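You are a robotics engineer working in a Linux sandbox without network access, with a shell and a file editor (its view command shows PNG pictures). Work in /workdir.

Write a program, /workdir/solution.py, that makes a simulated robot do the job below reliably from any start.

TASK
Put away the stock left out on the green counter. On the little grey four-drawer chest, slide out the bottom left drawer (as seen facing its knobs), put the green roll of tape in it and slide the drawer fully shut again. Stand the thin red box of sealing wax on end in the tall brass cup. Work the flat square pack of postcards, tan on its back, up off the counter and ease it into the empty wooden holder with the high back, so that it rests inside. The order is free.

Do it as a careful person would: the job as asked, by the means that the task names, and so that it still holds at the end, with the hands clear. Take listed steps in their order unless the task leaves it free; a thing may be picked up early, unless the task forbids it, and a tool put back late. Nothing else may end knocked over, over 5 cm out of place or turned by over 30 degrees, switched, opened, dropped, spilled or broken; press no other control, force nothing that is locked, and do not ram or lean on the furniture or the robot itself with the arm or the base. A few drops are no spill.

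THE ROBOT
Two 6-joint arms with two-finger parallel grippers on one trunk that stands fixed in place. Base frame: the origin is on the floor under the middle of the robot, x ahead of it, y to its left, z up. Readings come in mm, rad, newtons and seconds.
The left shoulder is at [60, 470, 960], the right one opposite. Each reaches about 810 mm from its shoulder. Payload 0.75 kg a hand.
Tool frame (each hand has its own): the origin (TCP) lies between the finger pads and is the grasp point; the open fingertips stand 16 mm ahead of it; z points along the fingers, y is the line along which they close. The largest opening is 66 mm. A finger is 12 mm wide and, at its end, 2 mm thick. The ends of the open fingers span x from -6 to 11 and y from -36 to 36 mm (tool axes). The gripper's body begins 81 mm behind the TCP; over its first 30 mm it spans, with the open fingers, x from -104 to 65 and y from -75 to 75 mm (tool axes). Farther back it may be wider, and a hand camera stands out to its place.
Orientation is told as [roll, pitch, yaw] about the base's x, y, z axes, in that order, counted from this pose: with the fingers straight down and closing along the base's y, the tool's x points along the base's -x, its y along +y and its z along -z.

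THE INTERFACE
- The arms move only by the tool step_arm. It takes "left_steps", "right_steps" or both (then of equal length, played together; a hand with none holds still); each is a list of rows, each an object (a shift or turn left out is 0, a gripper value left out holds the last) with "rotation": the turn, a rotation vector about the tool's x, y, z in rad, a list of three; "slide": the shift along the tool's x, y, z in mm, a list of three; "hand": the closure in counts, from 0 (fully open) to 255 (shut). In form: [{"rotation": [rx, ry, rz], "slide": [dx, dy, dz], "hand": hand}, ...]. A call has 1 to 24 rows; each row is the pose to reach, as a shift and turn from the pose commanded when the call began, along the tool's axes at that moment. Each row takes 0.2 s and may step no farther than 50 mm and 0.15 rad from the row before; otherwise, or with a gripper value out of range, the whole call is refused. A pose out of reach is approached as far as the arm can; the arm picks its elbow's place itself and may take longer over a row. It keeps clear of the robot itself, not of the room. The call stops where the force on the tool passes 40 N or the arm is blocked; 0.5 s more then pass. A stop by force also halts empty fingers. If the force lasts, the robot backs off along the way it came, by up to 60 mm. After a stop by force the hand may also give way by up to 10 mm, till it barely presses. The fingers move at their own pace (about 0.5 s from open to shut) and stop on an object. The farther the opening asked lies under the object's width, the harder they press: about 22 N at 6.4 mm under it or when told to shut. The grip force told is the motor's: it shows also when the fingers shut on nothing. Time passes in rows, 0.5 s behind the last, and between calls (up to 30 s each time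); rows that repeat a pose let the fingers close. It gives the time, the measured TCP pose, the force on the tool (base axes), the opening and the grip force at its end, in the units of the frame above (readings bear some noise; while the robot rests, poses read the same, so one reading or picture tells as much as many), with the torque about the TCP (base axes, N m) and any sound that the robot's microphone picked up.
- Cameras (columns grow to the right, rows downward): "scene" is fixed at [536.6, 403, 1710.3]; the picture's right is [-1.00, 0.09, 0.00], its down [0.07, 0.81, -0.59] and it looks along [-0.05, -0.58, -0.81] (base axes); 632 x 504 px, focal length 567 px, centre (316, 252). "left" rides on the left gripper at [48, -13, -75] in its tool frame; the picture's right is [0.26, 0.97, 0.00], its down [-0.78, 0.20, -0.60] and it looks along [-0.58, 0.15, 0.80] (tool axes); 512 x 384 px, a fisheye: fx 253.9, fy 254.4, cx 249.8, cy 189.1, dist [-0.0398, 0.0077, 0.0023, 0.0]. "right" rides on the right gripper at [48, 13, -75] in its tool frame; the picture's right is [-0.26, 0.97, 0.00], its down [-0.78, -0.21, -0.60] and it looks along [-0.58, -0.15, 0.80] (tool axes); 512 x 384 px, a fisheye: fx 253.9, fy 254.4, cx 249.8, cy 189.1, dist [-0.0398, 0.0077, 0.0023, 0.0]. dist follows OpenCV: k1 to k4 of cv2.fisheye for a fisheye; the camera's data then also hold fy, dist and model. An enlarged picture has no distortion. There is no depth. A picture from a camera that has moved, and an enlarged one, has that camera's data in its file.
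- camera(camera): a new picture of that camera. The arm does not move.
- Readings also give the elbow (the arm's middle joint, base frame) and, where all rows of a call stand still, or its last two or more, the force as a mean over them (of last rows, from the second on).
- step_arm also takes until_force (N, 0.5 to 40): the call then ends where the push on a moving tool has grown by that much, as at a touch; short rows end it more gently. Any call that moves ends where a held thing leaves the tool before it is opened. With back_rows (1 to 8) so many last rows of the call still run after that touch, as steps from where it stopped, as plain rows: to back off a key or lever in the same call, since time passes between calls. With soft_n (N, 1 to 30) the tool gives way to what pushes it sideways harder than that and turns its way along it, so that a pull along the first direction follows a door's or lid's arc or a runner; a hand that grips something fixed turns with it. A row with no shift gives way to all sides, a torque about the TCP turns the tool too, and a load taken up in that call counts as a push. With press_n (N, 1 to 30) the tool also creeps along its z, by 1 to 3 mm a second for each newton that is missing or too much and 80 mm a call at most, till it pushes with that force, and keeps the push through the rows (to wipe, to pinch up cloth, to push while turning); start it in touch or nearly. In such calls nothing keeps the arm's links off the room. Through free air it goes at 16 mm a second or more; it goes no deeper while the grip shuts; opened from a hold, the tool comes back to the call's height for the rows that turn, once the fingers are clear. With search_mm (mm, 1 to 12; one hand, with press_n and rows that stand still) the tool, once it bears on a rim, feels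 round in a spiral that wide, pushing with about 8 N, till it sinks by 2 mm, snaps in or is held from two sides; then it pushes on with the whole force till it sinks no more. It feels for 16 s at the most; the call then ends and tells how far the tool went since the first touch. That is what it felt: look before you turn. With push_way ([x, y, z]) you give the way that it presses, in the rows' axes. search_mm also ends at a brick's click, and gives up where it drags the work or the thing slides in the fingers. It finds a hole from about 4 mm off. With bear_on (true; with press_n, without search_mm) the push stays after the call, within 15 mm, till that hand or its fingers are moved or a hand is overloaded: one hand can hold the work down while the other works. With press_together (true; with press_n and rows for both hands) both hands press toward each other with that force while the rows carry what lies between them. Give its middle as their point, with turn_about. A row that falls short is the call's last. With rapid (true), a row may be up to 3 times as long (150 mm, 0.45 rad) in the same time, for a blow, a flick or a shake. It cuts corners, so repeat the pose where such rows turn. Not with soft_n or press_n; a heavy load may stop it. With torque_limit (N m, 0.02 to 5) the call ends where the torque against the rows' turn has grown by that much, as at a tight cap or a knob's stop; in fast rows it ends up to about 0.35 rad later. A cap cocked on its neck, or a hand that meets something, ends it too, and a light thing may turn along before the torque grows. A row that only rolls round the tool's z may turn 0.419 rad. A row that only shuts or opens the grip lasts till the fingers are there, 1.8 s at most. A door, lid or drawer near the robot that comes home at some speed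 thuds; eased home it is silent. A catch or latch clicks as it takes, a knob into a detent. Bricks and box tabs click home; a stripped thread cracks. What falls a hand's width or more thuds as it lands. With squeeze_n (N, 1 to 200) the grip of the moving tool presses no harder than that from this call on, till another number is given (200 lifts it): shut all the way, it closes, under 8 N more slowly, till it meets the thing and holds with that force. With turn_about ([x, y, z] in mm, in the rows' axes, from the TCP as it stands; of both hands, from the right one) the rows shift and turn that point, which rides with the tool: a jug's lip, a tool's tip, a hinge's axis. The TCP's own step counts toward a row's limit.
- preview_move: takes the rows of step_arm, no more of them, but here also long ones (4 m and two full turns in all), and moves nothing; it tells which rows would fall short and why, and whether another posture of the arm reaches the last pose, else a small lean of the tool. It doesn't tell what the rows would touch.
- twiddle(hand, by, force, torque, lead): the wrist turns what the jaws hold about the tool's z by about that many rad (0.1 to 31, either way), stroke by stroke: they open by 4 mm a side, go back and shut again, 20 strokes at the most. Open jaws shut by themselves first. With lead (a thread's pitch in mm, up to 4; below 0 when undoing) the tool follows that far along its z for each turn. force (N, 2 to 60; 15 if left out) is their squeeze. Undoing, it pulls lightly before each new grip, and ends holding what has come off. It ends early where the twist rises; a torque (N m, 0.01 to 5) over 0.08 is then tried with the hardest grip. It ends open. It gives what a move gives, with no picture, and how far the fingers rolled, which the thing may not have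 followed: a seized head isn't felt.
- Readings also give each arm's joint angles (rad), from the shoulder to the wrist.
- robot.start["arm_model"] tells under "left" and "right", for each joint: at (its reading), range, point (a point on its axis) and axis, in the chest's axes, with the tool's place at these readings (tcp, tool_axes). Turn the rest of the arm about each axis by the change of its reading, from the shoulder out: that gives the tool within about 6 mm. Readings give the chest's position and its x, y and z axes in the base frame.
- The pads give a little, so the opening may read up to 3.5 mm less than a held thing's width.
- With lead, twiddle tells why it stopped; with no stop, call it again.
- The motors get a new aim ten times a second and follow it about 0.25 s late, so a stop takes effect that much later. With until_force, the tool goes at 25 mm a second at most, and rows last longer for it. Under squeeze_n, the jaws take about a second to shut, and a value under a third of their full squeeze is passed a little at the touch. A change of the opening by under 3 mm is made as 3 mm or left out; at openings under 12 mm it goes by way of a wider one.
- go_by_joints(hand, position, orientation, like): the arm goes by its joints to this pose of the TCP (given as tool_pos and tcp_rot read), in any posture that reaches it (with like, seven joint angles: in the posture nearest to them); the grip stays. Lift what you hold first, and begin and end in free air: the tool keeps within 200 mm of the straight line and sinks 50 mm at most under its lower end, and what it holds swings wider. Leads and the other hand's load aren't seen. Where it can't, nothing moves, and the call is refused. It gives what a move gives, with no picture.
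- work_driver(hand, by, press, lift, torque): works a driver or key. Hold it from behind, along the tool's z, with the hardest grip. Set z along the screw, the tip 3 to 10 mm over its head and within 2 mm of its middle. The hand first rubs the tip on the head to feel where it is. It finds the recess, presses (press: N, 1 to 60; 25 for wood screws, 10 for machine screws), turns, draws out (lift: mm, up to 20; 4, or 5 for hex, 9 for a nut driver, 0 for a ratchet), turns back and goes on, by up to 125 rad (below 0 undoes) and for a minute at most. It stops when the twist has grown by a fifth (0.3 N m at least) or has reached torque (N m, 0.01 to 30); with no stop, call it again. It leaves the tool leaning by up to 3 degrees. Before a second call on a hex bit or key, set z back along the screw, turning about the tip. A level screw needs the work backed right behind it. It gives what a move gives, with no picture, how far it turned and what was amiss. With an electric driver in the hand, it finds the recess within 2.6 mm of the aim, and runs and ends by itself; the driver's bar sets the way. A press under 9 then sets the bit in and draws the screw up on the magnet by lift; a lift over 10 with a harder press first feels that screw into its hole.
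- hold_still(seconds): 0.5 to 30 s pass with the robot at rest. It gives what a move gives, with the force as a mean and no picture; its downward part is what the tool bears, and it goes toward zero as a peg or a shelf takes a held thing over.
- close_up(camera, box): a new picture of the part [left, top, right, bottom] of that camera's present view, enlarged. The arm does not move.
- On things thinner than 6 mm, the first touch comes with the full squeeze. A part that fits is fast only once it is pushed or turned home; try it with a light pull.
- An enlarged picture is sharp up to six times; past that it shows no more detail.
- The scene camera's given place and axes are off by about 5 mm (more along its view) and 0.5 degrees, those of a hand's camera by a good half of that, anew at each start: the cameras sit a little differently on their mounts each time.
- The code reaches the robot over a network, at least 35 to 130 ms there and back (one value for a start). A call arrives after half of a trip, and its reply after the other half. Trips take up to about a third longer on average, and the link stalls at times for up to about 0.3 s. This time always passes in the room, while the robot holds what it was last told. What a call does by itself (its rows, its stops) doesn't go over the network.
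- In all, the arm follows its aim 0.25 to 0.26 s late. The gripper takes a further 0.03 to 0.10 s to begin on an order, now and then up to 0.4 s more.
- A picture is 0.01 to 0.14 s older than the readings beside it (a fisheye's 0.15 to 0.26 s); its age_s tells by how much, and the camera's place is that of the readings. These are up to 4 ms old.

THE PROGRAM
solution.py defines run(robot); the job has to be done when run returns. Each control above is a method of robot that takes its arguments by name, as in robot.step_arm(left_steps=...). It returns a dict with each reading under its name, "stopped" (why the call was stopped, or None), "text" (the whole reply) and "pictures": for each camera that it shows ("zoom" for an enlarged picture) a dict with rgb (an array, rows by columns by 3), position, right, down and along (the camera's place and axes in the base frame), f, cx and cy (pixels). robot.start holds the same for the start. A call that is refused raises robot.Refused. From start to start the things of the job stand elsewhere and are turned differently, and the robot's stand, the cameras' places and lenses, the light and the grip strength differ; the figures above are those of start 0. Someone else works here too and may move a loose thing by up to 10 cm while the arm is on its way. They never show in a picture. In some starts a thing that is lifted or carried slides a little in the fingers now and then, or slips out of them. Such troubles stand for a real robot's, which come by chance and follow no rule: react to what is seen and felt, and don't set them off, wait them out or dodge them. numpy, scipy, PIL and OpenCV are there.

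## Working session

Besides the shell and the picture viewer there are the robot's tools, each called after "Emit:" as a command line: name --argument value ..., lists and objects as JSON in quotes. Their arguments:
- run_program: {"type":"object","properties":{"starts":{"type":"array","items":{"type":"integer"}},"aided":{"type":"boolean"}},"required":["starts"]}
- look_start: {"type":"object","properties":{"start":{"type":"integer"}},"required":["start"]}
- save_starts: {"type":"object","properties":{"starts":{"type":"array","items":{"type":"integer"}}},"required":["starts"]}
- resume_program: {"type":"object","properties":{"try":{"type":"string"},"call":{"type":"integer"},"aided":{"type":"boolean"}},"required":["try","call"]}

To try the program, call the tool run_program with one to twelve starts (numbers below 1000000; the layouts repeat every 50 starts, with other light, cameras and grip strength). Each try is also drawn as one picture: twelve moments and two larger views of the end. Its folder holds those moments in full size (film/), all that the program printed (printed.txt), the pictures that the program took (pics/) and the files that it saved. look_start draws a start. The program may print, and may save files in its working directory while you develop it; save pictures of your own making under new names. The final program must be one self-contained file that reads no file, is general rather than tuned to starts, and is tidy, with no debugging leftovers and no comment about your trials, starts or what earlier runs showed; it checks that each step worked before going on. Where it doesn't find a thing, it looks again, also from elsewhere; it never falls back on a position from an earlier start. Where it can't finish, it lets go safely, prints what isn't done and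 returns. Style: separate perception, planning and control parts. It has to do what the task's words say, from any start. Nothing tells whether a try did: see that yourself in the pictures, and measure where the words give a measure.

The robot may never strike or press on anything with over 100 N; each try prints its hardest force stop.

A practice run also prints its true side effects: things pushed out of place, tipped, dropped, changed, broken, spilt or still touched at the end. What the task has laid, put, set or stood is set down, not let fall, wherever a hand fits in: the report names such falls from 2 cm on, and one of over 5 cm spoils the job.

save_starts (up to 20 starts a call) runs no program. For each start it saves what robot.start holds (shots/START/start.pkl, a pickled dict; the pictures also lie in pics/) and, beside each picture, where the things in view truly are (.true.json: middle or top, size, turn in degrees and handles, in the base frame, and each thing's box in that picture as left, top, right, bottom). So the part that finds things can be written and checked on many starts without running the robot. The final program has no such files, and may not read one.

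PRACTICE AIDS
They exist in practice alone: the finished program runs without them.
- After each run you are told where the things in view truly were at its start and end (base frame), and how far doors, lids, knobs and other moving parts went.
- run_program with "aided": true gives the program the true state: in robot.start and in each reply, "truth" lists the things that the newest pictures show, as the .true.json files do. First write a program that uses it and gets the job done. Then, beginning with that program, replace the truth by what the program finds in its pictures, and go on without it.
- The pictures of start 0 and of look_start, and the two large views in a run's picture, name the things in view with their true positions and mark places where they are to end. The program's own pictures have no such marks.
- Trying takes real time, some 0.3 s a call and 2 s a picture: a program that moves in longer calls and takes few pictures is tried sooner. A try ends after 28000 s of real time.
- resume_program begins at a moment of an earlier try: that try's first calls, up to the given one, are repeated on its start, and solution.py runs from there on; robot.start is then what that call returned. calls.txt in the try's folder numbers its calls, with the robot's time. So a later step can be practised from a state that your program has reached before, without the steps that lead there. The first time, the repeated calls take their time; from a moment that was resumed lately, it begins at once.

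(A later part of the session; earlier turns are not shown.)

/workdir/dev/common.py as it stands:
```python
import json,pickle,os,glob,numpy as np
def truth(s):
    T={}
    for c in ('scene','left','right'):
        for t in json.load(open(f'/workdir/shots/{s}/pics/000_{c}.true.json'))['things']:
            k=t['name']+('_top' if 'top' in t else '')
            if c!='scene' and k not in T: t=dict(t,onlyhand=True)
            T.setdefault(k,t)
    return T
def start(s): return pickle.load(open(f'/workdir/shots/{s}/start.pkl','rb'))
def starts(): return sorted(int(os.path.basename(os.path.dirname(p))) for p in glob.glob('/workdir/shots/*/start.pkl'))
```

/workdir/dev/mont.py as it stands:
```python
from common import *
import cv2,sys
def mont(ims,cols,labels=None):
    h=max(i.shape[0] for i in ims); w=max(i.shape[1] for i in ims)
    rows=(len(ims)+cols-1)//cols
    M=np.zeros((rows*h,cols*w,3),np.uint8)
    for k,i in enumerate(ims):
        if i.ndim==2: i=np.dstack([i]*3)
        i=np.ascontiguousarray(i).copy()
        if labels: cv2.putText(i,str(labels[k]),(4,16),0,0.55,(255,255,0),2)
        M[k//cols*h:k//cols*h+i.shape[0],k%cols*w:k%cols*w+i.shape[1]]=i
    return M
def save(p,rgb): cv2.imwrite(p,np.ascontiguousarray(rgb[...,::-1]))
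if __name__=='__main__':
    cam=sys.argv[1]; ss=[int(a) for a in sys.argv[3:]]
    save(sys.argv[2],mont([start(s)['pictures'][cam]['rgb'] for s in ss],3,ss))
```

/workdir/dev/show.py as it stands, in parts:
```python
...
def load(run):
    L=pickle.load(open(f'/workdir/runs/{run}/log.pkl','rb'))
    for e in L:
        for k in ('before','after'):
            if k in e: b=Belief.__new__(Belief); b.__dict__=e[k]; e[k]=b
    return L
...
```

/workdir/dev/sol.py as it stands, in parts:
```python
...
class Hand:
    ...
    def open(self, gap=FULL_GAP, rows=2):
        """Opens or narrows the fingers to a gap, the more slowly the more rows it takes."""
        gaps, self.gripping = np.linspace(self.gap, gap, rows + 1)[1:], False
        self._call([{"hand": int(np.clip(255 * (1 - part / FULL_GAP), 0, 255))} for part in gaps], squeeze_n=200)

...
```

Emit:
run_program --starts '[1230,1231,1232,1234,1235,1236,1237,1238,1239,1240]'

```text
start 1230: the program ran to its end; ended at 456 s after 240 calls; force stops 0; side effects: none; picture: runs/035_start1230/film.png
truly, at the start (base frame, mm): third small drawer middle [547.0, 18.0, 888.0], slid to 0.0 (shut 0.0, open 50.0); washi tape roll middle [391.0, 76.0, 867.0], turned 134.0 degrees; third small drawer tray top [547.0, 18.0, 868.0], turned -90.0 degrees; sealing wax box middle [410.0, 210.0, 883.0], turned 59.0 degrees; postcard pack middle [262.0, -159.0, 863.0], turned -90.0 degrees; postcard box top [409.0, -246.0, 865.0], turned -127.0 degrees; postcard box middle [409.0, -246.0, 901.0], turned -127.0 degrees; second small drawer middle [547.0, -58.0, 953.0], slid to 0.0 (shut 0.0, open 50.0); first small drawer middle [547.0, 18.0, 953.0], slid to 0.0 (shut 0.0, open 50.0); small drawer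 chest middle [550.0, -20.0, 927.0], turned -90.0 degrees; cash key middle [451.0, 397.0, 965.0], slid to -0.0 (shut 0.0, open 3.0); fourth small drawer middle [547.0, -58.0, 888.0], slid to 0.0 (shut 0.0, open 50.0); spray bottle trigger middle [643.0, -200.0, 1085.0], turned to -0.0 degrees (shut 0.0, open 20.0); add key middle [493.0, 397.0, 965.0], slid to -0.0 (shut 0.0, open 3.0); brass cup middle [601.0, 148.0, 910.0], turned -70.0 degrees; six key middle [493.0, 442.0, 965.0], slid to -0.0 (shut 0.0, open 3.0)
truly, at the end (base frame, mm): third small drawer middle [549.0, 18.0, 888.0], slid to -0.0 (shut 0.0, open 50.0); sealing wax box middle [599.0, 148.0, 918.0], turned -133.0 degrees; postcard pack middle [435.0, -268.0, 915.0], turned 53.0 degrees; postcard box top [409.0, -246.0, 865.0], turned -127.0 degrees; postcard box middle [409.0, -246.0, 901.0], turned -127.0 degrees; three key middle [451.0, 442.0, 965.0], slid to -0.0 (shut 0.0, open 3.0); two dollar coin middle [372.0, 422.0, 876.0], turned -90.0 degrees; two key middle [451.0, 481.0, 965.0], slid to -0.0 (shut 0.0, open 3.0); zero key middle [409.0, 520.0, 965.0], slid to -0.0 (shut 0.0, open 3.0); one key middle [451.0, 520.0, 965.0], slid to -0.0 (shut 0.0, open 3.0); five key middle [493.0, 481.0, 965.0], slid to -0.0 (shut 0.0, open 3.0); four key middle [493.0, 520.0, 965.0], slid to -0.0 (shut 0.0, open 3.0); cash drawer middle [433.0, 519.0, 889.0], slid to 0.0 (shut 0.0, open 170.0); desk lamp middle [501.0, -460.0, 1088.0], turned -90.0 degrees; cash register middle [500.0, 520.0, 960.0], turned -90.0 degrees; spray bottle trigger middle [643.0, -200.0, 1085.0], turned to -0.0 degrees (shut 0.0, open 20.0)
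truly, parts that move: third small drawer slides from 0 (shut) to 50 (open) mm: 0 at the start, 0 to 50 on the way, -0 at the end; second small drawer slides from 0 (shut) to 50 (open) mm: 0 at the start, 0 to 0.1 on the way, 0.1 at the end; first small drawer slides from 0 (shut) to 50 (open) mm: 0 at the start, 0 to 0 on the way, 0 at the end; cash key slides from 0 (shut) to 3 (open) mm: -0 at the start, -0 to -0 on the way, -0 at the end; fourth small drawer slides from 0 (shut) to 50 (open) mm: 0 at the start, 0 to 0 on the way, 0 at the end; spray bottle trigger turns from 0 (shut) to 20 (open) degrees: -0 at the start, -0 to -0 on the way, -0 at the end; add key slides from 0 (shut) to 3 (open) mm: -0 at the start, -0 to -0 on the way, -0 at the end; six key slides from 0 (shut) to 3 (open) mm: -0 at the start, -0 to -0 on the way, -0 at the end
Setback: the left arm was stopped: stopped in row 4 (left hand): the held thing left the tool; the commanded pose is now the measured one.

start 1231: the program ran to its end; ended at 407 s after 206 calls; force stops 0; side effects: none; picture: runs/035_start1231/film.png
truly, at the start (base frame, mm): third small drawer middle [547.0, 18.0, 888.0], slid to 0.0 (shut 0.0, open 50.0); washi tape roll middle [368.0, 59.0, 867.0], turned 14.0 degrees; third small drawer tray top [547.0, 18.0, 868.0], turned -90.0 degrees; sealing wax box middle [256.0, 167.0, 883.0], turned 154.0 degrees; postcard pack middle [262.0, -159.0, 863.0], turned -90.0 degrees; postcard box top [422.0, -133.0, 865.0], turned 111.0 degrees; postcard box middle [422.0, -133.0, 901.0], turned 111.0 degrees; second small drawer middle [547.0, -58.0, 953.0], slid to 0.0 (shut 0.0, open 50.0); first small drawer middle [547.0, 18.0, 953.0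], slid to 0.0 (shut 0.0, open 50.0); small drawer chest middle [550.0, -20.0, 927.0], turned -90.0 degrees; fourth small drawer middle [547.0, -58.0, 888.0], slid to 0.0 (shut 0.0, open 50.0); brass cup middle [544.0, 149.0, 910.0], turned 14.0 degrees; cash key middle [451.0, 397.0, 965.0], slid to -0.0 (shut 0.0, open 3.0); spray bottle trigger middle [643.0, -200.0, 1085.0], turned to -0.0 degrees (shut 0.0, open 20.0); add key middle [493.0, 397.0, 965.0], slid to -0.0 (shut 0.0, open 3.0); three key middle [451.0, 442.0, 965.0], slid to -0.0 (shut 0.0, open 3.0)
truly, at the end (base frame, mm): third small drawer middle [546.0, 17.0, 888.0], slid to -0.0 (shut 0.0, open 50.0); sealing wax box middle [542.0, 151.0, 918.0], turned -123.0 degrees; postcard pack middle [390.0, -145.0, 916.0], turned 111.0 degrees; postcard box top [422.0, -133.0, 865.0], turned 111.0 degrees; cash key middle [451.0, 397.0, 965.0], slid to -0.0 (shut 0.0, open 3.0); three key middle [451.0, 442.0, 965.0], slid to -0.0 (shut 0.0, open 3.0); two dollar coin middle [372.0, 422.0, 876.0], turned -90.0 degrees; add key middle [493.0, 397.0, 965.0], slid to -0.0 (shut 0.0, open 3.0); two key middle [451.0, 481.0, 965.0], slid to -0.0 (shut 0.0, open 3.0); zero key middle [409.0, 520.0, 965.0], slid to -0.0 (shut 0.0, open 3.0); postcard box middle [422.0, -133.0, 901.0], turned 111.0 degrees; six key middle [493.0, 442.0, 965.0], slid to -0.0 (shut 0.0, open 3.0); one key middle [451.0, 520.0, 965.0], slid to -0.0 (shut 0.0, open 3.0); clear key middle [535.0, 397.0, 965.0], slid to -0.0 (shut 0.0, open 3.0); nine key middle [535.0, 442.0, 965.0], slid to -0.0 (shut 0.0, open 3.0); four key middle [493.0, 520.0, 965.0], slid to -0.0 (shut 0.0, open 3.0)
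truly, parts that move: third small drawer slides from 0 (shut) to 50 (open) mm: 0 at the start, 0 to 50 on the way, -0 at the end; second small drawer slides from 0 (shut) to 50 (open) mm: 0 at the start, 0 to 0.1 on the way, 0.1 at the end; first small drawer slides from 0 (shut) to 50 (open) mm: 0 at the start, 0 to 0 on the way, 0 at the end; fourth small drawer slides from 0 (shut) to 50 (open) mm: 0 at the start, 0 to 0 on the way, 0 at the end; cash key slides from 0 (shut) to 3 (open) mm: -0 at the start, -0 to -0 on the way, -0 at the end; spray bottle trigger turns from 0 (shut) to 20 (open) degrees: -0 at the start, -0 to -0 on the way, -0 at the end; add key slides from 0 (shut) to 3 (open) mm: -0 at the start, -0 to -0 on the way, -0 at the end; three key slides from 0 (shut) to 3 (open) mm: -0 at the start, -0 to -0 on the way, -0 at the end

start 1232: the program ran to its end; ended at 432 s after 213 calls; force stops 0; side effects: none; picture: runs/035_start1232/film.png
truly, at the start (base frame, mm): third small drawer middle [547.0, 18.0, 888.0], slid to 0.0 (shut 0.0, open 50.0); washi tape roll middle [258.0, 106.0, 867.0], turned 4.0 degrees; third small drawer tray top [547.0, 18.0, 868.0], turned -90.0 degrees; sealing wax box middle [420.0, 246.0, 883.0], turned -78.0 degrees; postcard pack middle [262.0, -159.0, 863.0], turned -90.0 degrees; postcard box top [406.0, -213.0, 865.0], turned -174.0 degrees; postcard box middle [406.0, -213.0, 901.0], turned -174.0 degrees; brass cup middle [495.0, 129.0, 910.0], turned -29.0 degrees; second small drawer middle [547.0, -58.0, 953.0], slid to 0.0 (shut 0.0, open 50.0); first small drawer middle [547.0, 18.0, 953.0], slid to 0.0 (shut 0.0, open 50.0); small drawer chest middle [550.0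, -20.0, 927.0], turned -90.0 degrees; cash key middle [451.0, 397.0, 965.0], slid to -0.0 (shut 0.0, open 3.0); fourth small drawer middle [547.0, -58.0, 888.0], slid to 0.0 (shut 0.0, open 50.0); spray bottle trigger middle [643.0, -200.0, 1085.0], turned to -0.0 degrees (shut 0.0, open 20.0); three key middle [451.0, 442.0, 965.0], slid to -0.0 (shut 0.0, open 3.0); six key middle [493.0, 442.0, 965.0], slid to -0.0 (shut 0.0, open 3.0)
truly, at the end (base frame, mm): third small drawer middle [548.0, 17.0, 888.0], slid to -0.0 (shut 0.0, open 50.0); sealing wax box middle [493.0, 127.0, 918.0], turned 42.0 degrees; postcard pack middle [410.0, -247.0, 916.0], turned -174.0 degrees; postcard box top [406.0, -213.0, 865.0], turned -174.0 degrees; cash key middle [451.0, 397.0, 965.0], slid to -0.0 (shut 0.0, open 3.0); postcard box middle [406.0, -213.0, 901.0], turned -174.0 degrees; three key middle [451.0, 442.0, 965.0], slid to -0.0 (shut 0.0, open 3.0); two dollar coin middle [372.0, 422.0, 876.0], turned -90.0 degrees; add key middle [493.0, 397.0, 965.0], slid to -0.0 (shut 0.0, open 3.0); two key middle [451.0, 481.0, 965.0], slid to -0.0 (shut 0.0, open 3.0); zero key middle [409.0, 520.0, 965.0], slid to -0.0 (shut 0.0, open 3.0); six key middle [493.0, 442.0, 965.0], slid to -0.0 (shut 0.0, open 3.0); clear key middle [535.0, 397.0, 965.0], slid to -0.0 (shut 0.0, open 3.0); one key middle [451.0, 520.0, 965.0], slid to -0.0 (shut 0.0, open 3.0); five key middle [493.0, 481.0, 965.0], slid to -0.0 (shut 0.0, open 3.0); nine key middle [535.0, 442.0, 965.0], slid to -0.0 (shut 0.0, open 3.0)
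truly, parts that move: third small drawer slides from 0 (shut) to 50 (open) mm: 0 at the start, 0 to 50 on the way, -0 at the end; second small drawer slides from 0 (shut) to 50 (open) mm: 0 at the start, 0 to 0.1 on the way, 0.1 at the end; first small drawer slides from 0 (shut) to 50 (open) mm: 0 at the start, 0 to 0 on the way, 0 at the end; cash key slides from 0 (shut) to 3 (open) mm: -0 at the start, -0 to -0 on the way, -0 at the end; fourth small drawer slides from 0 (shut) to 50 (open) mm: 0 at the start, 0 to 0 on the way, 0 at the end; spray bottle trigger turns from 0 (shut) to 20 (open) degrees: -0 at the start, -0 to -0 on the way, -0 at the end; three key slides from 0 (shut) to 3 (open) mm: -0 at the start, -0 to -0 on the way, -0 at the end; six key slides from 0 (shut) to 3 (open) mm: -0 at the start, -0 to -0 on the way, -0 at the end
Setback: the tape has moved.

start 1234: the program ran to its end; ended at 460 s after 231 calls; force stops 0; side effects: none; picture: runs/035_start1234/film.png
truly, at the start (base frame, mm): third small drawer middle [597.0, 18.0, 888.0], slid to 0.0 (shut 0.0, open 50.0); washi tape roll middle [333.0, 124.0, 867.0], turned -82.0 degrees; third small drawer tray top [597.0, 18.0, 868.0], turned -90.0 degrees; sealing wax box middle [474.0, 227.0, 883.0], turned -38.0 degrees; postcard pack middle [312.0, -159.0, 863.0], turned -90.0 degrees; postcard box top [471.0, -247.0, 865.0], turned 153.0 degrees; cash key middle [501.0, 397.0, 965.0], slid to -0.0 (shut 0.0, open 3.0); postcard box middle [471.0, -247.0, 901.0], turned 153.0 degrees; add key middle [543.0, 397.0, 965.0], slid to -0.0 (shut 0.0, open 3.0); first small drawer middle [597.0, 18.0, 953.0], slid to 0.0 (shut 0.0, open 50.0); three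 key middle [501.0, 442.0, 965.0], slid to -0.0 (shut 0.0, open 3.0); second small drawer middle [597.0, -58.0, 953.0], slid to 0.0 (shut 0.0, open 50.0); brass cup middle [625.0, 128.0, 910.0], turned 1.0 degrees; clear key middle [585.0, 397.0, 965.0], slid to -0.0 (shut 0.0, open 3.0); six key middle [543.0, 442.0, 965.0], slid to -0.0 (shut 0.0, open 3.0); two key middle [501.0, 481.0, 965.0], slid to -0.0 (shut 0.0, open 3.0)
truly, at the end (base frame, mm): third small drawer middle [599.0, 17.0, 888.0], slid to -0.0 (shut 0.0, open 50.0); sealing wax box middle [625.0, 127.0, 918.0], turned 46.0 degrees; brass cup top [625.0, 128.0, 864.0], turned 1.0 degrees; postcard pack middle [455.0, -278.0, 916.0], turned 153.0 degrees; postcard box top [471.0, -247.0, 865.0], turned 153.0 degrees; cash key middle [501.0, 397.0, 965.0], slid to -0.0 (shut 0.0, open 3.0); postcard box middle [471.0, -247.0, 901.0], turned 153.0 degrees; three key middle [501.0, 442.0, 965.0], slid to -0.0 (shut 0.0, open 3.0); zero key middle [459.0, 520.0, 965.0], slid to -0.0 (shut 0.0, open 3.0); add key middle [543.0, 397.0, 965.0], slid to -0.0 (shut 0.0, open 3.0); two key middle [501.0, 481.0, 965.0], slid to -0.0 (shut 0.0, open 3.0); six key middle [543.0, 442.0, 965.0], slid to -0.0 (shut 0.0, open 3.0); one key middle [501.0, 520.0, 965.0], slid to -0.0 (shut 0.0, open 3.0); five key middle [543.0, 481.0, 965.0], slid to -0.0 (shut 0.0, open 3.0); clear key middle [585.0, 397.0, 965.0], slid to -0.0 (shut 0.0, open 3.0); cash drawer middle [483.0, 519.0, 889.0], slid to 0.0 (shut 0.0, open 170.0)
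truly, parts that move: third small drawer slides from 0 (shut) to 50 (open) mm: 0 at the start, 0 to 50 on the way, -0 at the end; cash key slides from 0 (shut) to 3 (open) mm: -0 at the start, -0 to -0 on the way, -0 at the end; add key slides from 0 (shut) to 3 (open) mm: -0 at the start, -0 to -0 on the way, -0 at the end; first small drawer slides from 0 (shut) to 50 (open) mm: 0 at the start, 0 to 0 on the way, 0 at the end; three key slides from 0 (shut) to 3 (open) mm: -0 at the start, -0 to -0 on the way, -0 at the end; second small drawer slides from 0 (shut) to 50 (open) mm: 0 at the start, 0 to 0.1 on the way, 0.1 at the end; clear key slides from 0 (shut) to 3 (open) mm: -0 at the start, -0 to -0 on the way, -0 at the end; six key slides from 0 (shut) to 3 (open) mm: -0 at the start, -0 to -0 on the way, -0 at the end
Setback: the tape has moved.

start 1235: the program ran to its end; ended at 668 s after 275 calls; force stops 0; side effects: none; picture: runs/035_start1235/film.png
truly, at the start (base frame, mm): third small drawer middle [647.0, -82.0, 888.0], slid to 0.0 (shut 0.0, open 50.0); washi tape roll middle [377.0, -2.0, 867.0], turned 3.0 degrees; third small drawer tray top [647.0, -82.0, 868.0], turned -90.0 degrees; sealing wax box middle [547.0, 41.0, 883.0], turned -46.0 degrees; brass cup top [547.0, 180.0, 864.0], turned 91.0 degrees; postcard pack middle [362.0, -259.0, 863.0], turned -90.0 degrees; postcard box top [639.0, -355.0, 865.0], turned 108.0 degrees; brass cup middle [547.0, 180.0, 910.0], turned 91.0 degrees; cash key middle [551.0, 297.0, 965.0], slid to -0.0 (shut 0.0, open 3.0); second small drawer middle [647.0, -158.0, 953.0], slid to 0.0 (shut 0.0, open 50.0); first small drawer middle [647.0, -82.0, 953.0],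 slid to 0.0 (shut 0.0, open 50.0); add key middle [593.0, 297.0, 965.0], slid to -0.0 (shut 0.0, open 3.0); small drawer chest middle [650.0, -120.0, 927.0], turned -90.0 degrees; fourth small drawer middle [647.0, -158.0, 888.0], slid to 0.0 (shut 0.0, open 50.0); postcard box middle [639.0, -355.0, 901.0], turned 108.0 degrees
truly, at the end (base frame, mm): third small drawer middle [650.0, -82.0, 888.0], slid to -0.0 (shut 0.0, open 50.0); third small drawer tray top [650.0, -82.0, 868.0], turned -91.0 degrees; sealing wax box middle [547.0, 180.0, 918.0], turned 78.0 degrees; brass cup top [547.0, 180.0, 864.0], turned 91.0 degrees; postcard pack middle [607.0, -368.0, 916.0], turned -72.0 degrees; postcard box top [639.0, -355.0, 865.0], turned 108.0 degrees; two dollar coin middle [472.0, 322.0, 876.0], turned -90.0 degrees; zero key middle [509.0, 420.0, 965.0], slid to -0.0 (shut 0.0, open 3.0); cash key middle [551.0, 297.0, 965.0], slid to -0.0 (shut 0.0, open 3.0); three key middle [551.0, 342.0, 965.0], slid to -0.0 (shut 0.0, open 3.0); two key middle [551.0, 381.0, 965.0], slid to -0.0 (shut 0.0, open 3.0); one key middle [551.0, 420.0, 965.0], slid to -0.0 (shut 0.0, open 3.0); six key middle [593.0, 342.0, 965.0], slid to -0.0 (shut 0.0, open 3.0); brass cup middle [547.0, 180.0, 910.0], turned 91.0 degrees; cash drawer middle [533.0, 419.0, 889.0], slid to 0.0 (shut 0.0, open 170.0); five key middle [593.0, 381.0, 965.0], slid to -0.0 (shut 0.0, open 3.0)
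truly, parts that move: third small drawer slides from 0 (shut) to 50 (open) mm: 0 at the start, 0 to 50 on the way, -0 at the end; cash key slides from 0 (shut) to 3 (open) mm: -0 at the start, -0 to -0 on the way, -0 at the end; second small drawer slides from 0 (shut) to 50 (open) mm: 0 at the start, 0 to 0.1 on the way, 0.1 at the end; first small drawer slides from 0 (shut) to 50 (open) mm: 0 at the start, 0 to 0 on the way, 0 at the end; add key slides from 0 (shut) to 3 (open) mm: -0 at the start, -0 to -0 on the way, -0 at the end; fourth small drawer slides from 0 (shut) to 50 (open) mm: 0 at the start, 0 to 0 on the way, 0 at the end; zero key slides from 0 (shut) to 3 (open) mm: -0 at the start, -0 to -0 on the way, -0 at the end; one key slides from 0 (shut) to 3 (open) mm: -0 at the start, -0 to -0 on the way, -0 at the end

start 1236: the program ran to its end; ended at 426 s after 214 calls; force stops 0; side effects: none; picture: runs/035_start1236/film.png
truly, at the start (base frame, mm): third small drawer middle [597.0, 18.0, 888.0], slid to 0.0 (shut 0.0, open 50.0); washi tape roll middle [432.0, 55.0, 867.0], turned -80.0 degrees; third small drawer tray top [597.0, 18.0, 868.0], turned -90.0 degrees; sealing wax box middle [444.0, 119.0, 883.0], turned -111.0 degrees; postcard pack middle [312.0, -159.0, 863.0], turned -90.0 degrees; postcard box top [517.0, -202.0, 865.0], turned -29.0 degrees; postcard box middle [517.0, -202.0, 901.0], turned -29.0 degrees; second small drawer middle [597.0, -58.0, 953.0], slid to 0.0 (shut 0.0, open 50.0); first small drawer middle [597.0, 18.0, 953.0], slid to 0.0 (shut 0.0, open 50.0); cash key middle [501.0, 397.0, 965.0], slid to -0.0 (shut 0.0, open 3.0); brass cup middle [586.0, 190.0, 910.0],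 turned 160.0 degrees; small drawer chest middle [600.0, -20.0, 927.0], turned -90.0 degrees; fourth small drawer middle [597.0, -58.0, 888.0], slid to 0.0 (shut 0.0, open 50.0); three key middle [501.0, 442.0, 965.0], slid to -0.0 (shut 0.0, open 3.0); spray bottle trigger middle [693.0, -200.0, 1085.0], turned to -0.0 degrees (shut 0.0, open 20.0); clear key middle [585.0, 397.0, 965.0], slid to -0.0 (shut 0.0, open 3.0)
truly, at the end (base frame, mm): third small drawer middle [597.0, 19.0, 888.0], slid to -0.0 (shut 0.0, open 50.0); third small drawer tray top [598.0, 19.0, 868.0], turned -91.0 degrees; sealing wax box middle [586.0, 191.0, 918.0], turned 50.0 degrees; postcard pack middle [533.0, -172.0, 916.0], turned 151.0 degrees; postcard box top [517.0, -202.0, 865.0], turned -29.0 degrees; cash key middle [501.0, 397.0, 965.0], slid to -0.0 (shut 0.0, open 3.0); three key middle [501.0, 442.0, 965.0], slid to -0.0 (shut 0.0, open 3.0); zero key middle [459.0, 520.0, 965.0], slid to -0.0 (shut 0.0, open 3.0); add key middle [543.0, 397.0, 965.0], slid to -0.0 (shut 0.0, open 3.0); two key middle [501.0, 481.0, 965.0], slid to -0.0 (shut 0.0, open 3.0); six key middle [543.0, 442.0, 965.0], slid to -0.0 (shut 0.0, open 3.0); one key middle [501.0, 520.0, 965.0], slid to -0.0 (shut 0.0, open 3.0); postcard box middle [517.0, -202.0, 901.0], turned -29.0 degrees; five key middle [543.0, 481.0, 965.0], slid to -0.0 (shut 0.0, open 3.0); clear key middle [585.0, 397.0, 965.0], slid to -0.0 (shut 0.0, open 3.0); cash drawer middle [483.0, 519.0, 889.0], slid to 0.0 (shut 0.0, open 170.0)
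truly, parts that move: third small drawer slides from 0 (shut) to 50 (open) mm: 0 at the start, 0 to 50 on the way, -0 at the end; second small drawer slides from 0 (shut) to 50 (open) mm: 0 at the start, 0 to 0 on the way, 0 at the end; first small drawer slides from 0 (shut) to 50 (open) mm: 0 at the start, 0 to 0 on the way, 0 at the end; cash key slides from 0 (shut) to 3 (open) mm: -0 at the start, -0 to -0 on the way, -0 at the end; fourth small drawer slides from 0 (shut) to 50 (open) mm: 0 at the start, 0 to 0 on the way, 0 at the end; three key slides from 0 (shut) to 3 (open) mm: -0 at the start, -0 to -0 on the way, -0 at the end; spray bottle trigger turns from 0 (shut) to 20 (open) degrees: -0 at the start, -0 to -0 on the way, -0 at the end; clear key slides from 0 (shut) to 3 (open) mm: -0 at the start, -0 to -0 on the way, -0 at the end

start 1237: the program ran to its end; ended at 438 s after 217 calls; force stops 0; side effects: none; picture: runs/035_start1237/film.png
truly, at the start (base frame, mm): third small drawer middle [597.0, 18.0, 888.0], slid to 0.0 (shut 0.0, open 50.0); washi tape roll middle [449.0, 102.0, 867.0], turned 103.0 degrees; third small drawer tray top [597.0, 18.0, 868.0], turned -90.0 degrees; sealing wax box middle [383.0, 272.0, 883.0], turned 137.0 degrees; postcard pack middle [312.0, -159.0, 863.0], turned -90.0 degrees; postcard box top [574.0, -229.0, 865.0], turned 3.0 degrees; cash key middle [501.0, 397.0, 965.0], slid to -0.0 (shut 0.0, open 3.0); add key middle [543.0, 397.0, 965.0], slid to -0.0 (shut 0.0, open 3.0); three key middle [501.0, 442.0, 965.0], slid to -0.0 (shut 0.0, open 3.0); brass cup middle [582.0, 236.0, 910.0], turned -167.0 degrees; second small drawer middle [597.0, -58.0, 953.0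], slid to 0.0 (shut 0.0, open 50.0); first small drawer middle [597.0, 18.0, 953.0], slid to 0.0 (shut 0.0, open 50.0); six key middle [543.0, 442.0, 965.0], slid to -0.0 (shut 0.0, open 3.0); clear key middle [585.0, 397.0, 965.0], slid to -0.0 (shut 0.0, open 3.0); two key middle [501.0, 481.0, 965.0], slid to -0.0 (shut 0.0, open 3.0); small drawer chest middle [600.0, -20.0, 927.0], turned -90.0 degrees
truly, at the end (base frame, mm): third small drawer middle [597.0, 19.0, 888.0], slid to -0.0 (shut 0.0, open 50.0); third small drawer tray top [598.0, 19.0, 868.0], turned -91.0 degrees; sealing wax box middle [582.0, 238.0, 918.0], turned -125.0 degrees; postcard pack middle [571.0, -195.0, 916.0], turned -177.0 degrees; postcard box top [574.0, -229.0, 865.0], turned 3.0 degrees; cash key middle [501.0, 397.0, 965.0], slid to -0.0 (shut 0.0, open 3.0); three key middle [501.0, 442.0, 965.0], slid to -0.0 (shut 0.0, open 3.0); add key middle [543.0, 397.0, 965.0], slid to -0.0 (shut 0.0, open 3.0); zero key middle [459.0, 520.0, 965.0], slid to -0.0 (shut 0.0, open 3.0); two key middle [501.0, 481.0, 965.0], slid to -0.0 (shut 0.0, open 3.0); six key middle [543.0, 442.0, 965.0], slid to -0.0 (shut 0.0, open 3.0); one key middle [501.0, 520.0, 965.0], slid to -0.0 (shut 0.0, open 3.0); five key middle [543.0, 481.0, 965.0], slid to -0.0 (shut 0.0, open 3.0); clear key middle [585.0, 397.0, 965.0], slid to -0.0 (shut 0.0, open 3.0); cash drawer middle [483.0, 519.0, 889.0], slid to 0.0 (shut 0.0, open 170.0); nine key middle [585.0, 442.0, 965.0], slid to -0.0 (shut 0.0, open 3.0)
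truly, parts that move: third small drawer slides from 0 (shut) to 50 (open) mm: 0 at the start, 0 to 50 on the way, -0 at the end; cash key slides from 0 (shut) to 3 (open) mm: -0 at the start, -0 to -0 on the way, -0 at the end; add key slides from 0 (shut) to 3 (open) mm: -0 at the start, -0 to -0 on the way, -0 at the end; three key slides from 0 (shut) to 3 (open) mm: -0 at the start, -0 to -0 on the way, -0 at the end; second small drawer slides from 0 (shut) to 50 (open) mm: 0 at the start, 0 to 0.1 on the way, 0.1 at the end; first small drawer slides from 0 (shut) to 50 (open) mm: 0 at the start, 0 to 0 on the way, 0 at the end; six key slides from 0 (shut) to 3 (open) mm: -0 at the start, -0 to -0 on the way, -0 at the end; clear key slides from 0 (shut) to 3 (open) mm: -0 at the start, -0 to -0 on the way, -0 at the end

start 1238: the program ran to its end; ended at 411 s after 204 calls; force stops 0; side effects: none; picture: runs/035_start1238/film.png
truly, at the start (base frame, mm): third small drawer middle [597.0, -32.0, 888.0], slid to 0.0 (shut 0.0, open 50.0); washi tape roll middle [442.0, 26.0, 867.0], turned -167.0 degrees; third small drawer tray top [597.0, -32.0, 868.0], turned -90.0 degrees; sealing wax box middle [395.0, 207.0, 883.0], turned 155.0 degrees; brass cup top [570.0, 224.0, 864.0], turned 134.0 degrees; postcard pack middle [312.0, -209.0, 863.0], turned -90.0 degrees; postcard box top [482.0, -273.0, 865.0], turned 121.0 degrees; postcard box middle [482.0, -273.0, 901.0], turned 121.0 degrees; second small drawer middle [597.0, -108.0, 953.0], slid to 0.0 (shut 0.0, open 50.0); cash key middle [501.0, 347.0, 965.0], slid to -0.0 (shut 0.0, open 3.0); first small drawer middle [597.0, -32.0, 953.0], slid to 0.0 (shut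 0.0, open 50.0); small drawer chest middle [600.0, -70.0, 927.0], turned -90.0 degrees; brass cup middle [570.0, 224.0, 910.0], turned 134.0 degrees; fourth small drawer middle [597.0, -108.0, 888.0], slid to 0.0 (shut 0.0, open 50.0); add key middle [543.0, 347.0, 965.0], slid to -0.0 (shut 0.0, open 3.0); three key middle [501.0, 392.0, 965.0], slid to -0.0 (shut 0.0, open 3.0)
truly, at the end (base frame, mm): third small drawer middle [599.0, -33.0, 888.0], slid to 0.0 (shut 0.0, open 50.0); third small drawer tray top [599.0, -33.0, 868.0], turned -91.0 degrees; sealing wax box middle [571.0, 223.0, 918.0], turned -112.0 degrees; brass cup top [570.0, 224.0, 864.0], turned 134.0 degrees; postcard pack middle [452.0, -291.0, 916.0], turned 121.0 degrees; postcard box top [482.0, -273.0, 865.0], turned 121.0 degrees; cash key middle [501.0, 347.0, 965.0], slid to -0.0 (shut 0.0, open 3.0); zero key middle [459.0, 470.0, 965.0], slid to -0.0 (shut 0.0, open 3.0); postcard box middle [482.0, -273.0, 901.0], turned 121.0 degrees; add key middle [543.0, 347.0, 965.0], slid to -0.0 (shut 0.0, open 3.0); one key middle [501.0, 470.0, 965.0], slid to -0.0 (shut 0.0, open 3.0); cash drawer middle [483.0, 469.0, 889.0], slid to 0.0 (shut 0.0, open 170.0); clear key middle [585.0, 347.0, 965.0], slid to -0.0 (shut 0.0, open 3.0); brass cup middle [570.0, 224.0, 910.0], turned 134.0 degrees; cash register middle [550.0, 470.0, 960.0], turned -90.0 degrees; second small drawer middle [598.0, -109.0, 953.0], slid to 0.1 (shut 0.0, open 50.0)
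truly, parts that move: third small drawer slides from 0 (shut) to 50 (open) mm: 0 at the start, 0 to 50 on the way, 0 at the end; second small drawer slides from 0 (shut) to 50 (open) mm: 0 at the start, 0 to 0.1 on the way, 0.1 at the end; cash key slides from 0 (shut) to 3 (open) mm: -0 at the start, -0 to -0 on the way, -0 at the end; first small drawer slides from 0 (shut) to 50 (open) mm: 0 at the start, 0 to 0 on the way, 0 at the end; fourth small drawer slides from 0 (shut) to 50 (open) mm: 0 at the start, 0 to 0 on the way, 0 at the end; add key slides from 0 (shut) to 3 (open) mm: -0 at the start, -0 to -0 on the way, -0 at the end; three key slides from 0 (shut) to 3 (open) mm: -0 at the start, -0 to -0 on the way, -0 at the end; two key slides from 0 (shut) to 3 (open) mm: -0 at the start, -0 to -0 on the way, -0 at the end

start 1239: the program ran to its end; ended at 386 s after 202 calls; force stops 0; side effects: none; picture: runs/035_start1239/film.png
truly, at the start (base frame, mm): third small drawer middle [547.0, 18.0, 888.0], slid to 0.0 (shut 0.0, open 50.0); washi tape roll middle [350.0, 128.0, 867.0], turned 81.0 degrees; third small drawer tray top [547.0, 18.0, 868.0], turned -90.0 degrees; sealing wax box middle [467.0, 291.0, 883.0], turned 66.0 degrees; postcard pack middle [262.0, -159.0, 863.0], turned -90.0 degrees; postcard box top [531.0, -187.0, 865.0], turned 5.0 degrees; second small drawer middle [547.0, -58.0, 953.0], slid to 0.0 (shut 0.0, open 50.0); first small drawer middle [547.0, 18.0, 953.0], slid to 0.0 (shut 0.0, open 50.0); small drawer chest middle [550.0, -20.0, 927.0], turned -90.0 degrees; postcard box middle [531.0, -187.0, 901.0], turned 5.0 degrees; fourth small drawer middle [547.0, -58.0, 888.0],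 slid to 0.0 (shut 0.0, open 50.0); cash key middle [451.0, 397.0, 965.0], slid to -0.0 (shut 0.0, open 3.0); spray bottle trigger middle [643.0, -200.0, 1085.0], turned to -0.0 degrees (shut 0.0, open 20.0); add key middle [493.0, 397.0, 965.0], slid to -0.0 (shut 0.0, open 3.0); brass cup middle [601.0, 134.0, 910.0], turned 154.0 degrees; three key middle [451.0, 442.0, 965.0], slid to -0.0 (shut 0.0, open 3.0)
truly, at the end (base frame, mm): third small drawer middle [547.0, 18.0, 888.0], slid to -0.0 (shut 0.0, open 50.0); sealing wax box middle [600.0, 136.0, 918.0], turned 47.0 degrees; postcard pack middle [527.0, -153.0, 916.0], turned 6.0 degrees; postcard box top [531.0, -187.0, 865.0], turned 5.0 degrees; cash key middle [451.0, 397.0, 965.0], slid to -0.0 (shut 0.0, open 3.0); three key middle [451.0, 442.0, 965.0], slid to -0.0 (shut 0.0, open 3.0); two dollar coin middle [372.0, 422.0, 876.0], turned -90.0 degrees; add key middle [493.0, 397.0, 965.0], slid to -0.0 (shut 0.0, open 3.0); two key middle [451.0, 481.0, 965.0], slid to -0.0 (shut 0.0, open 3.0); zero key middle [409.0, 520.0, 965.0], slid to -0.0 (shut 0.0, open 3.0); six key middle [493.0, 442.0, 965.0], slid to -0.0 (shut 0.0, open 3.0); clear key middle [535.0, 397.0, 965.0], slid to -0.0 (shut 0.0, open 3.0); one key middle [451.0, 520.0, 965.0], slid to -0.0 (shut 0.0, open 3.0); five key middle [493.0, 481.0, 965.0], slid to -0.0 (shut 0.0, open 3.0); nine key middle [535.0, 442.0, 965.0], slid to -0.0 (shut 0.0, open 3.0); desk lamp middle [501.0, -460.0, 1088.0], turned -90.0 degrees
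truly, parts that move: third small drawer slides from 0 (shut) to 50 (open) mm: 0 at the start, 0 to 50 on the way, -0 at the end; second small drawer slides from 0 (shut) to 50 (open) mm: 0 at the start, 0 to 0.1 on the way, 0.1 at the end; first small drawer slides from 0 (shut) to 50 (open) mm: 0 at the start, 0 to 0 on the way, 0 at the end; fourth small drawer slides from 0 (shut) to 50 (open) mm: 0 at the start, 0 to 0 on the way, 0 at the end; cash key slides from 0 (shut) to 3 (open) mm: -0 at the start, -0 to -0 on the way, -0 at the end; spray bottle trigger turns from 0 (shut) to 20 (open) degrees: -0 at the start, -0 to -0 on the way, -0 at the end; add key slides from 0 (shut) to 3 (open) mm: -0 at the start, -0 to -0 on the way, -0 at the end; three key slides from 0 (shut) to 3 (open) mm: -0 at the start, -0 to -0 on the way, -0 at the end

start 1240: the program ran to its end; ended at 425 s after 212 calls; force stops 0; side effects: none; picture: runs/035_start1240/film.png
truly, at the start (base frame, mm): third small drawer middle [597.0, -32.0, 888.0], slid to 0.0 (shut 0.0, open 50.0); washi tape roll middle [462.0, 82.0, 867.0], turned 92.0 degrees; third small drawer tray top [597.0, -32.0, 868.0], turned -90.0 degrees; sealing wax box middle [308.0, 251.0, 883.0], turned -166.0 degrees; postcard pack middle [312.0, -209.0, 863.0], turned -90.0 degrees; postcard box top [487.0, -278.0, 865.0], turned 81.0 degrees; postcard box middle [487.0, -278.0, 901.0], turned 81.0 degrees; cash key middle [501.0, 347.0, 965.0], slid to -0.0 (shut 0.0, open 3.0); second small drawer middle [597.0, -108.0, 953.0], slid to 0.0 (shut 0.0, open 50.0); first small drawer middle [597.0, -32.0, 953.0], slid to 0.0 (shut 0.0, open 50.0); brass cup middle [583.0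, 147.0, 910.0], turned 35.0 degrees; small drawer chest middle [600.0, -70.0, 927.0], turned -90.0 degrees; add key middle [543.0, 347.0, 965.0], slid to -0.0 (shut 0.0, open 3.0); fourth small drawer middle [597.0, -108.0, 888.0], slid to 0.0 (shut 0.0, open 50.0); clear key middle [585.0, 347.0, 965.0], slid to -0.0 (shut 0.0, open 3.0); two key middle [501.0, 431.0, 965.0], slid to -0.0 (shut 0.0, open 3.0)
truly, at the end (base frame, mm): third small drawer middle [598.0, -32.0, 888.0], slid to -0.0 (shut 0.0, open 50.0); third small drawer tray top [599.0, -32.0, 868.0], turned -91.0 degrees; sealing wax box middle [583.0, 148.0, 918.0], turned -119.0 degrees; postcard pack middle [453.0, -272.0, 915.0], turned -99.0 degrees; postcard box top [487.0, -278.0, 865.0], turned 81.0 degrees; cash key middle [501.0, 347.0, 965.0], slid to -0.0 (shut 0.0, open 3.0); three key middle [501.0, 392.0, 965.0], slid to -0.0 (shut 0.0, open 3.0); zero key middle [459.0, 470.0, 965.0], slid to -0.0 (shut 0.0, open 3.0); postcard box middle [487.0, -278.0, 901.0], turned 81.0 degrees; two key middle [501.0, 431.0, 965.0], slid to -0.0 (shut 0.0, open 3.0); add key middle [543.0, 347.0, 965.0], slid to -0.0 (shut 0.0, open 3.0); one key middle [501.0, 470.0, 965.0], slid to -0.0 (shut 0.0, open 3.0); six key middle [543.0, 392.0, 965.0], slid to -0.0 (shut 0.0, open 3.0); five key middle [543.0, 431.0, 965.0], slid to -0.0 (shut 0.0, open 3.0); cash drawer middle [483.0, 469.0, 889.0], slid to 0.0 (shut 0.0, open 170.0); clear key middle [585.0, 347.0, 965.0], slid to -0.0 (shut 0.0, open 3.0)
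truly, parts that move: third small drawer slides from 0 (shut) to 50 (open) mm: 0 at the start, 0 to 50 on the way, -0 at the end; cash key slides from 0 (shut) to 3 (open) mm: -0 at the start, -0 to -0 on the way, -0 at the end; second small drawer slides from 0 (shut) to 50 (open) mm: 0 at the start, 0 to 0.1 on the way, 0.1 at the end; first small drawer slides from 0 (shut) to 50 (open) mm: 0 at the start, 0 to 0 on the way, 0 at the end; add key slides from 0 (shut) to 3 (open) mm: -0 at the start, -0 to -0 on the way, -0 at the end; fourth small drawer slides from 0 (shut) to 50 (open) mm: 0 at the start, 0 to 0 on the way, 0 at the end; clear key slides from 0 (shut) to 3 (open) mm: -0 at the start, -0 to -0 on the way, -0 at the end; two key slides from 0 (shut) to 3 (open) mm: -0 at the start, -0 to -0 on the way, -0 at the end
Setback: the tape has moved.
```

```bash
cd /workdir; sed -n '1,3p;140,146p' runs/035_start1231/calls.txt | cut -c1-220; ls runs/035_start1231/pics | sed -n '1,8p'; ls runs/035_start1231 runs/035_start1231/film
```

```text
1 13.5 s go_by_joints
2 14.3 s go_by_joints
3 18.5 s step_arm
140 280.8 s close_up
141 283.9 s step_arm
142 283.9 s camera
143 286.4 s step_arm
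144 286.4 s camera
145 288.1 s step_arm
146 293.3 s step_arm
000_left.json
000_left.png
000_right.json
000_right.png
000_scene.json
000_scene.png
010_scene.json
010_scene.png
runs/035_start1231:
calls.txt
film
film.png
pics
printed.txt
solution.py

runs/035_start1231/film:
00_0s.png
01_25s.png
02_43s.png
03_70s.png
04_96s.png
05_107s.png
06_143s.png
07_174s.png
08_241s.png
09_303s.png
10_332s.png
11_407s.png
```

```bash
cd /workdir/dev; ls ../runs/035_start1231/pics | grep -c zoom; ls ../runs/035_start1231/pics | tail -4; cat > /tmp/tq.py <<'E'
import sys,glob,json,cv2,numpy as np
sys.path.insert(0,'/workdir/dev')
from mont import mont,save
from PIL import Image
D=eval(sys.argv[2]); ims=[];lab=[]
for s,(x,y) in D.items():
    r=f'/workdir/runs/{sys.argv[1]}_start{s}'; p=np.array([x-45,y,895.]); got=[]
    calls={int(l.split()[0]):l.split()[3] for l in open(r+'/calls.txt')}
    for f in sorted(glob.glob(r+'/pics/*.json')):
        n=int(f.split('/')[-1].split('_')[0]); j=json.load(open(f))
        if j.get('model')=='fisheye' or j['f']<700: continue
        im=np.array(Image.open(f[:-4]+'png').convert('RGB')); d=p-j['position']; z=d@j['along']
        u=np.array([j['cx']+j['f']*(d@j['right'])/z, j['cy']+j['f']*(d@j['down'])/z])
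        if np.linalg.norm(u-np.array(im.shape[1::-1])/2)*z/j['f']<48:
            h=int(70*j['f']/z); got.append((n,cv2.resize(cv2.getRectSubPix(im,(2*h,2*h),tuple(map(float,u))),(150,150),interpolation=cv2.INTER_AREA)))
    n=got[-3][0]; hand=[f for f in sorted(glob.glob(r+'/pics/*_right.png')) if int(f.split('/')[-1].split('_')[0])<=n][-1]
    ims+=[cv2.resize(np.array(Image.open(hand).convert('RGB'))[0:260,126:386],(150,150),interpolation=cv2.INTER_AREA)]+[g[1] for g in got[-3:]]; lab+=[str(s)]+[str(g[0]) for g in got[-3:]]
save('/tmp/a.png',mont(ims,8,lab))
E
./py /tmp/tq.py 035 "{1230:(547,18),1231:(547,18),1232:(547,18),1234:(597,18),1235:(647,-82),1236:(597,18),1237:(597,18),1238:(597,-32),1239:(547,18),1240:(597,-32)}"
```

```text
72
235_right.json
235_right.png
236_zoom.json
236_zoom.png
```

View /tmp/a.png

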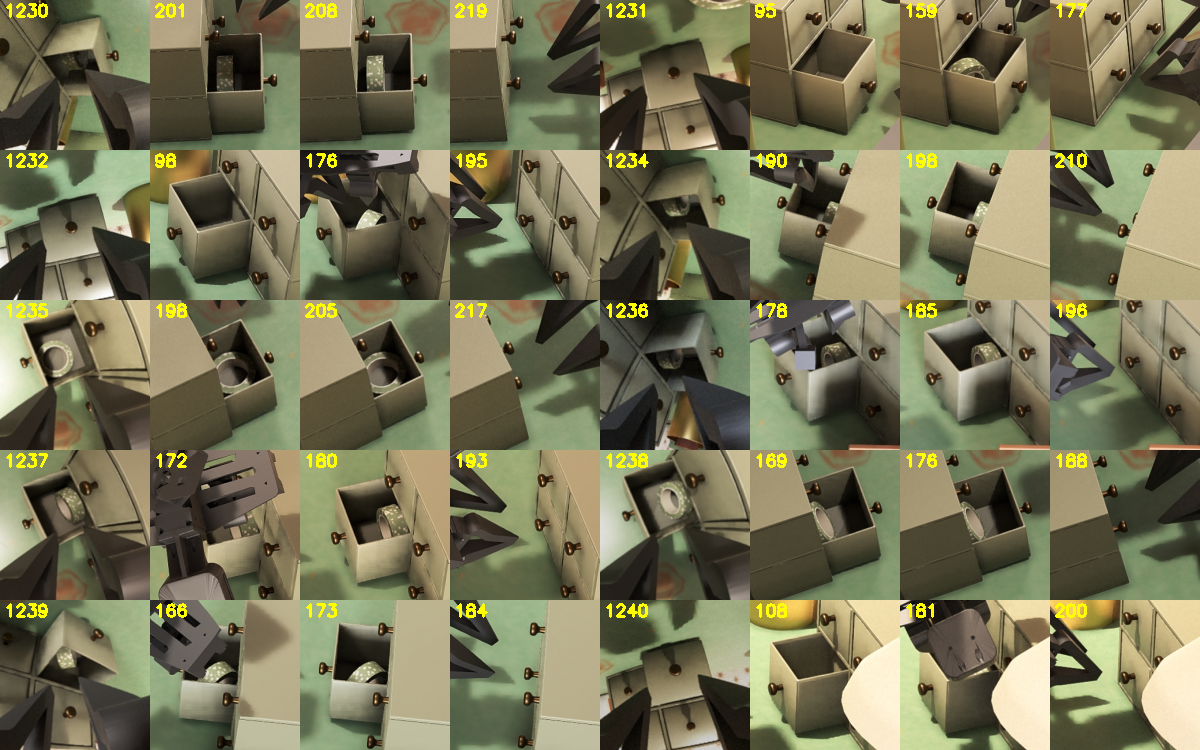

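View /workdir/runs/035_start1230/film.png

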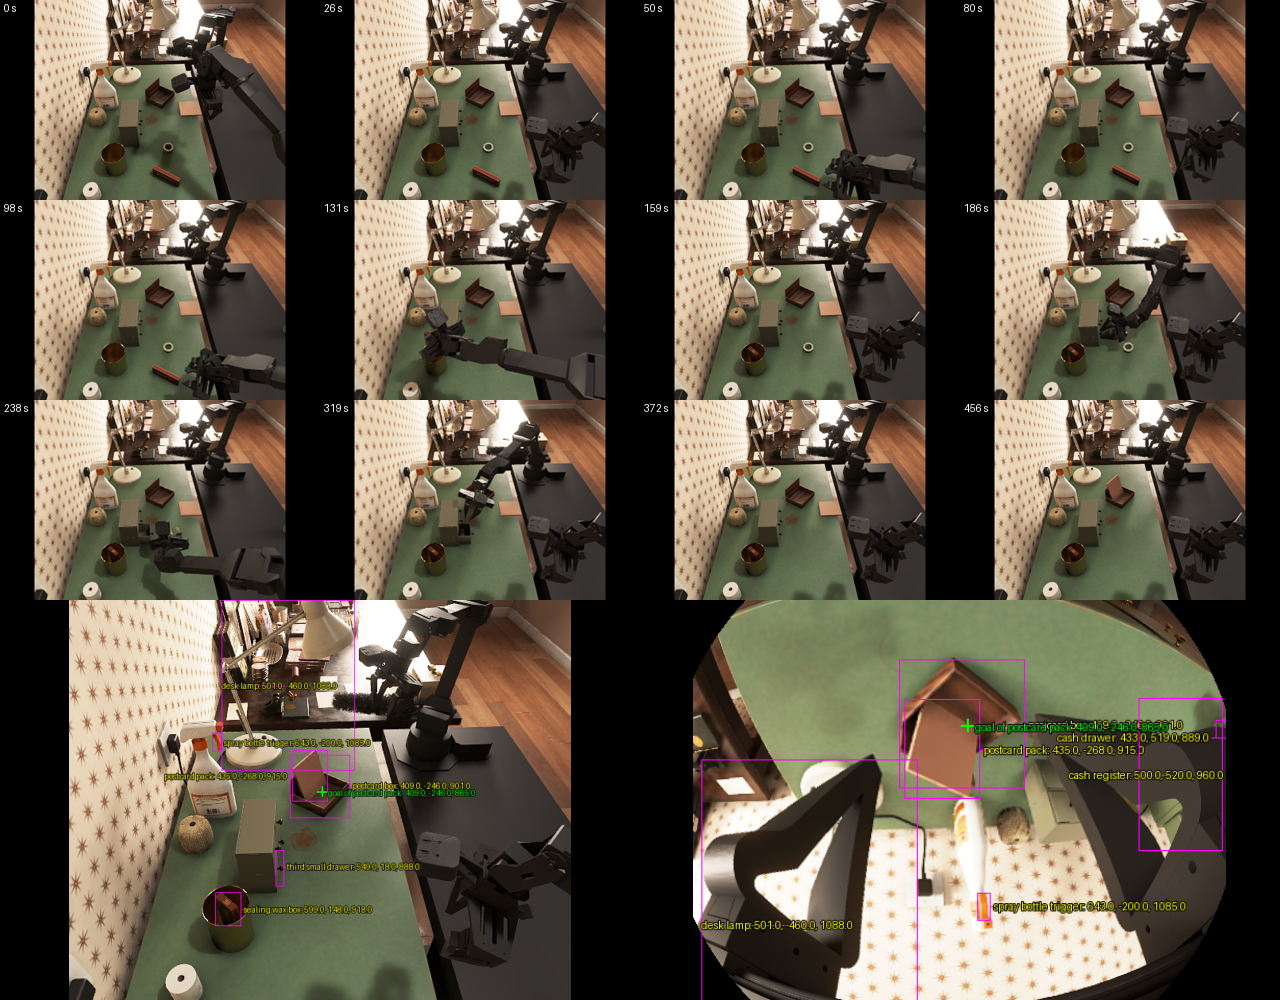

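```bash
cd /workdir/dev; cat > /tmp/t2.py <<'E'
import sys,glob,json,cv2,numpy as np
sys.path.insert(0,'/workdir/dev')
from mont import mont,save
from PIL import Image
ims=[];lab=[]
def num(f): return int(f.split('/')[-1].split('_')[0])
def add(f,s):
    ims.append(cv2.resize(np.array(Image.open(f).convert('RGB')),(256,192),interpolation=cv2.INTER_AREA)); lab.append(f"{s} {f.split('/')[-1][:-4]}")
fs=sorted(glob.glob('/workdir/runs/035_start1240/pics/*.png'))
for f in [f for f in fs if 179<=num(f)<=192][:6]: add(f,1240)
for s,(x,y) in {1232:(258,106),1234:(333,124),1240:(462,82)}.items():
    got=[]
    for f in sorted(glob.glob(f'/workdir/runs/035_start{s}/pics/*_zoom.json')):
        j=json.load(open(f)); im=Image.open(f[:-4]+'png'); d=np.array([x,y,867.])-j['position']; z=d@j['along']
        u=np.array([j['cx']+j['f']*(d@j['right'])/z, j['cy']+j['f']*(d@j['down'])/z])
        if np.linalg.norm(u-np.array(im.size)/2)*z/j['f']<14: got.append(f)
    print(s,[num(f) for f in got])
    n=num(got[-1]); fs=sorted(glob.glob(f'/workdir/runs/035_start{s}/pics/*.png'))
    add(got[0][:-4]+'png',s)
    for f in [f for f in fs if n-1<=num(f) and not f.endswith('scene.png')][:5]: add(f,s)
save('/tmp/a.png',mont(ims,6,lab))
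E
./py /tmp/t2.py
```

```text
1232 [72, 106]
1234 [79, 121]
1240 [70, 76, 115, 121]
```

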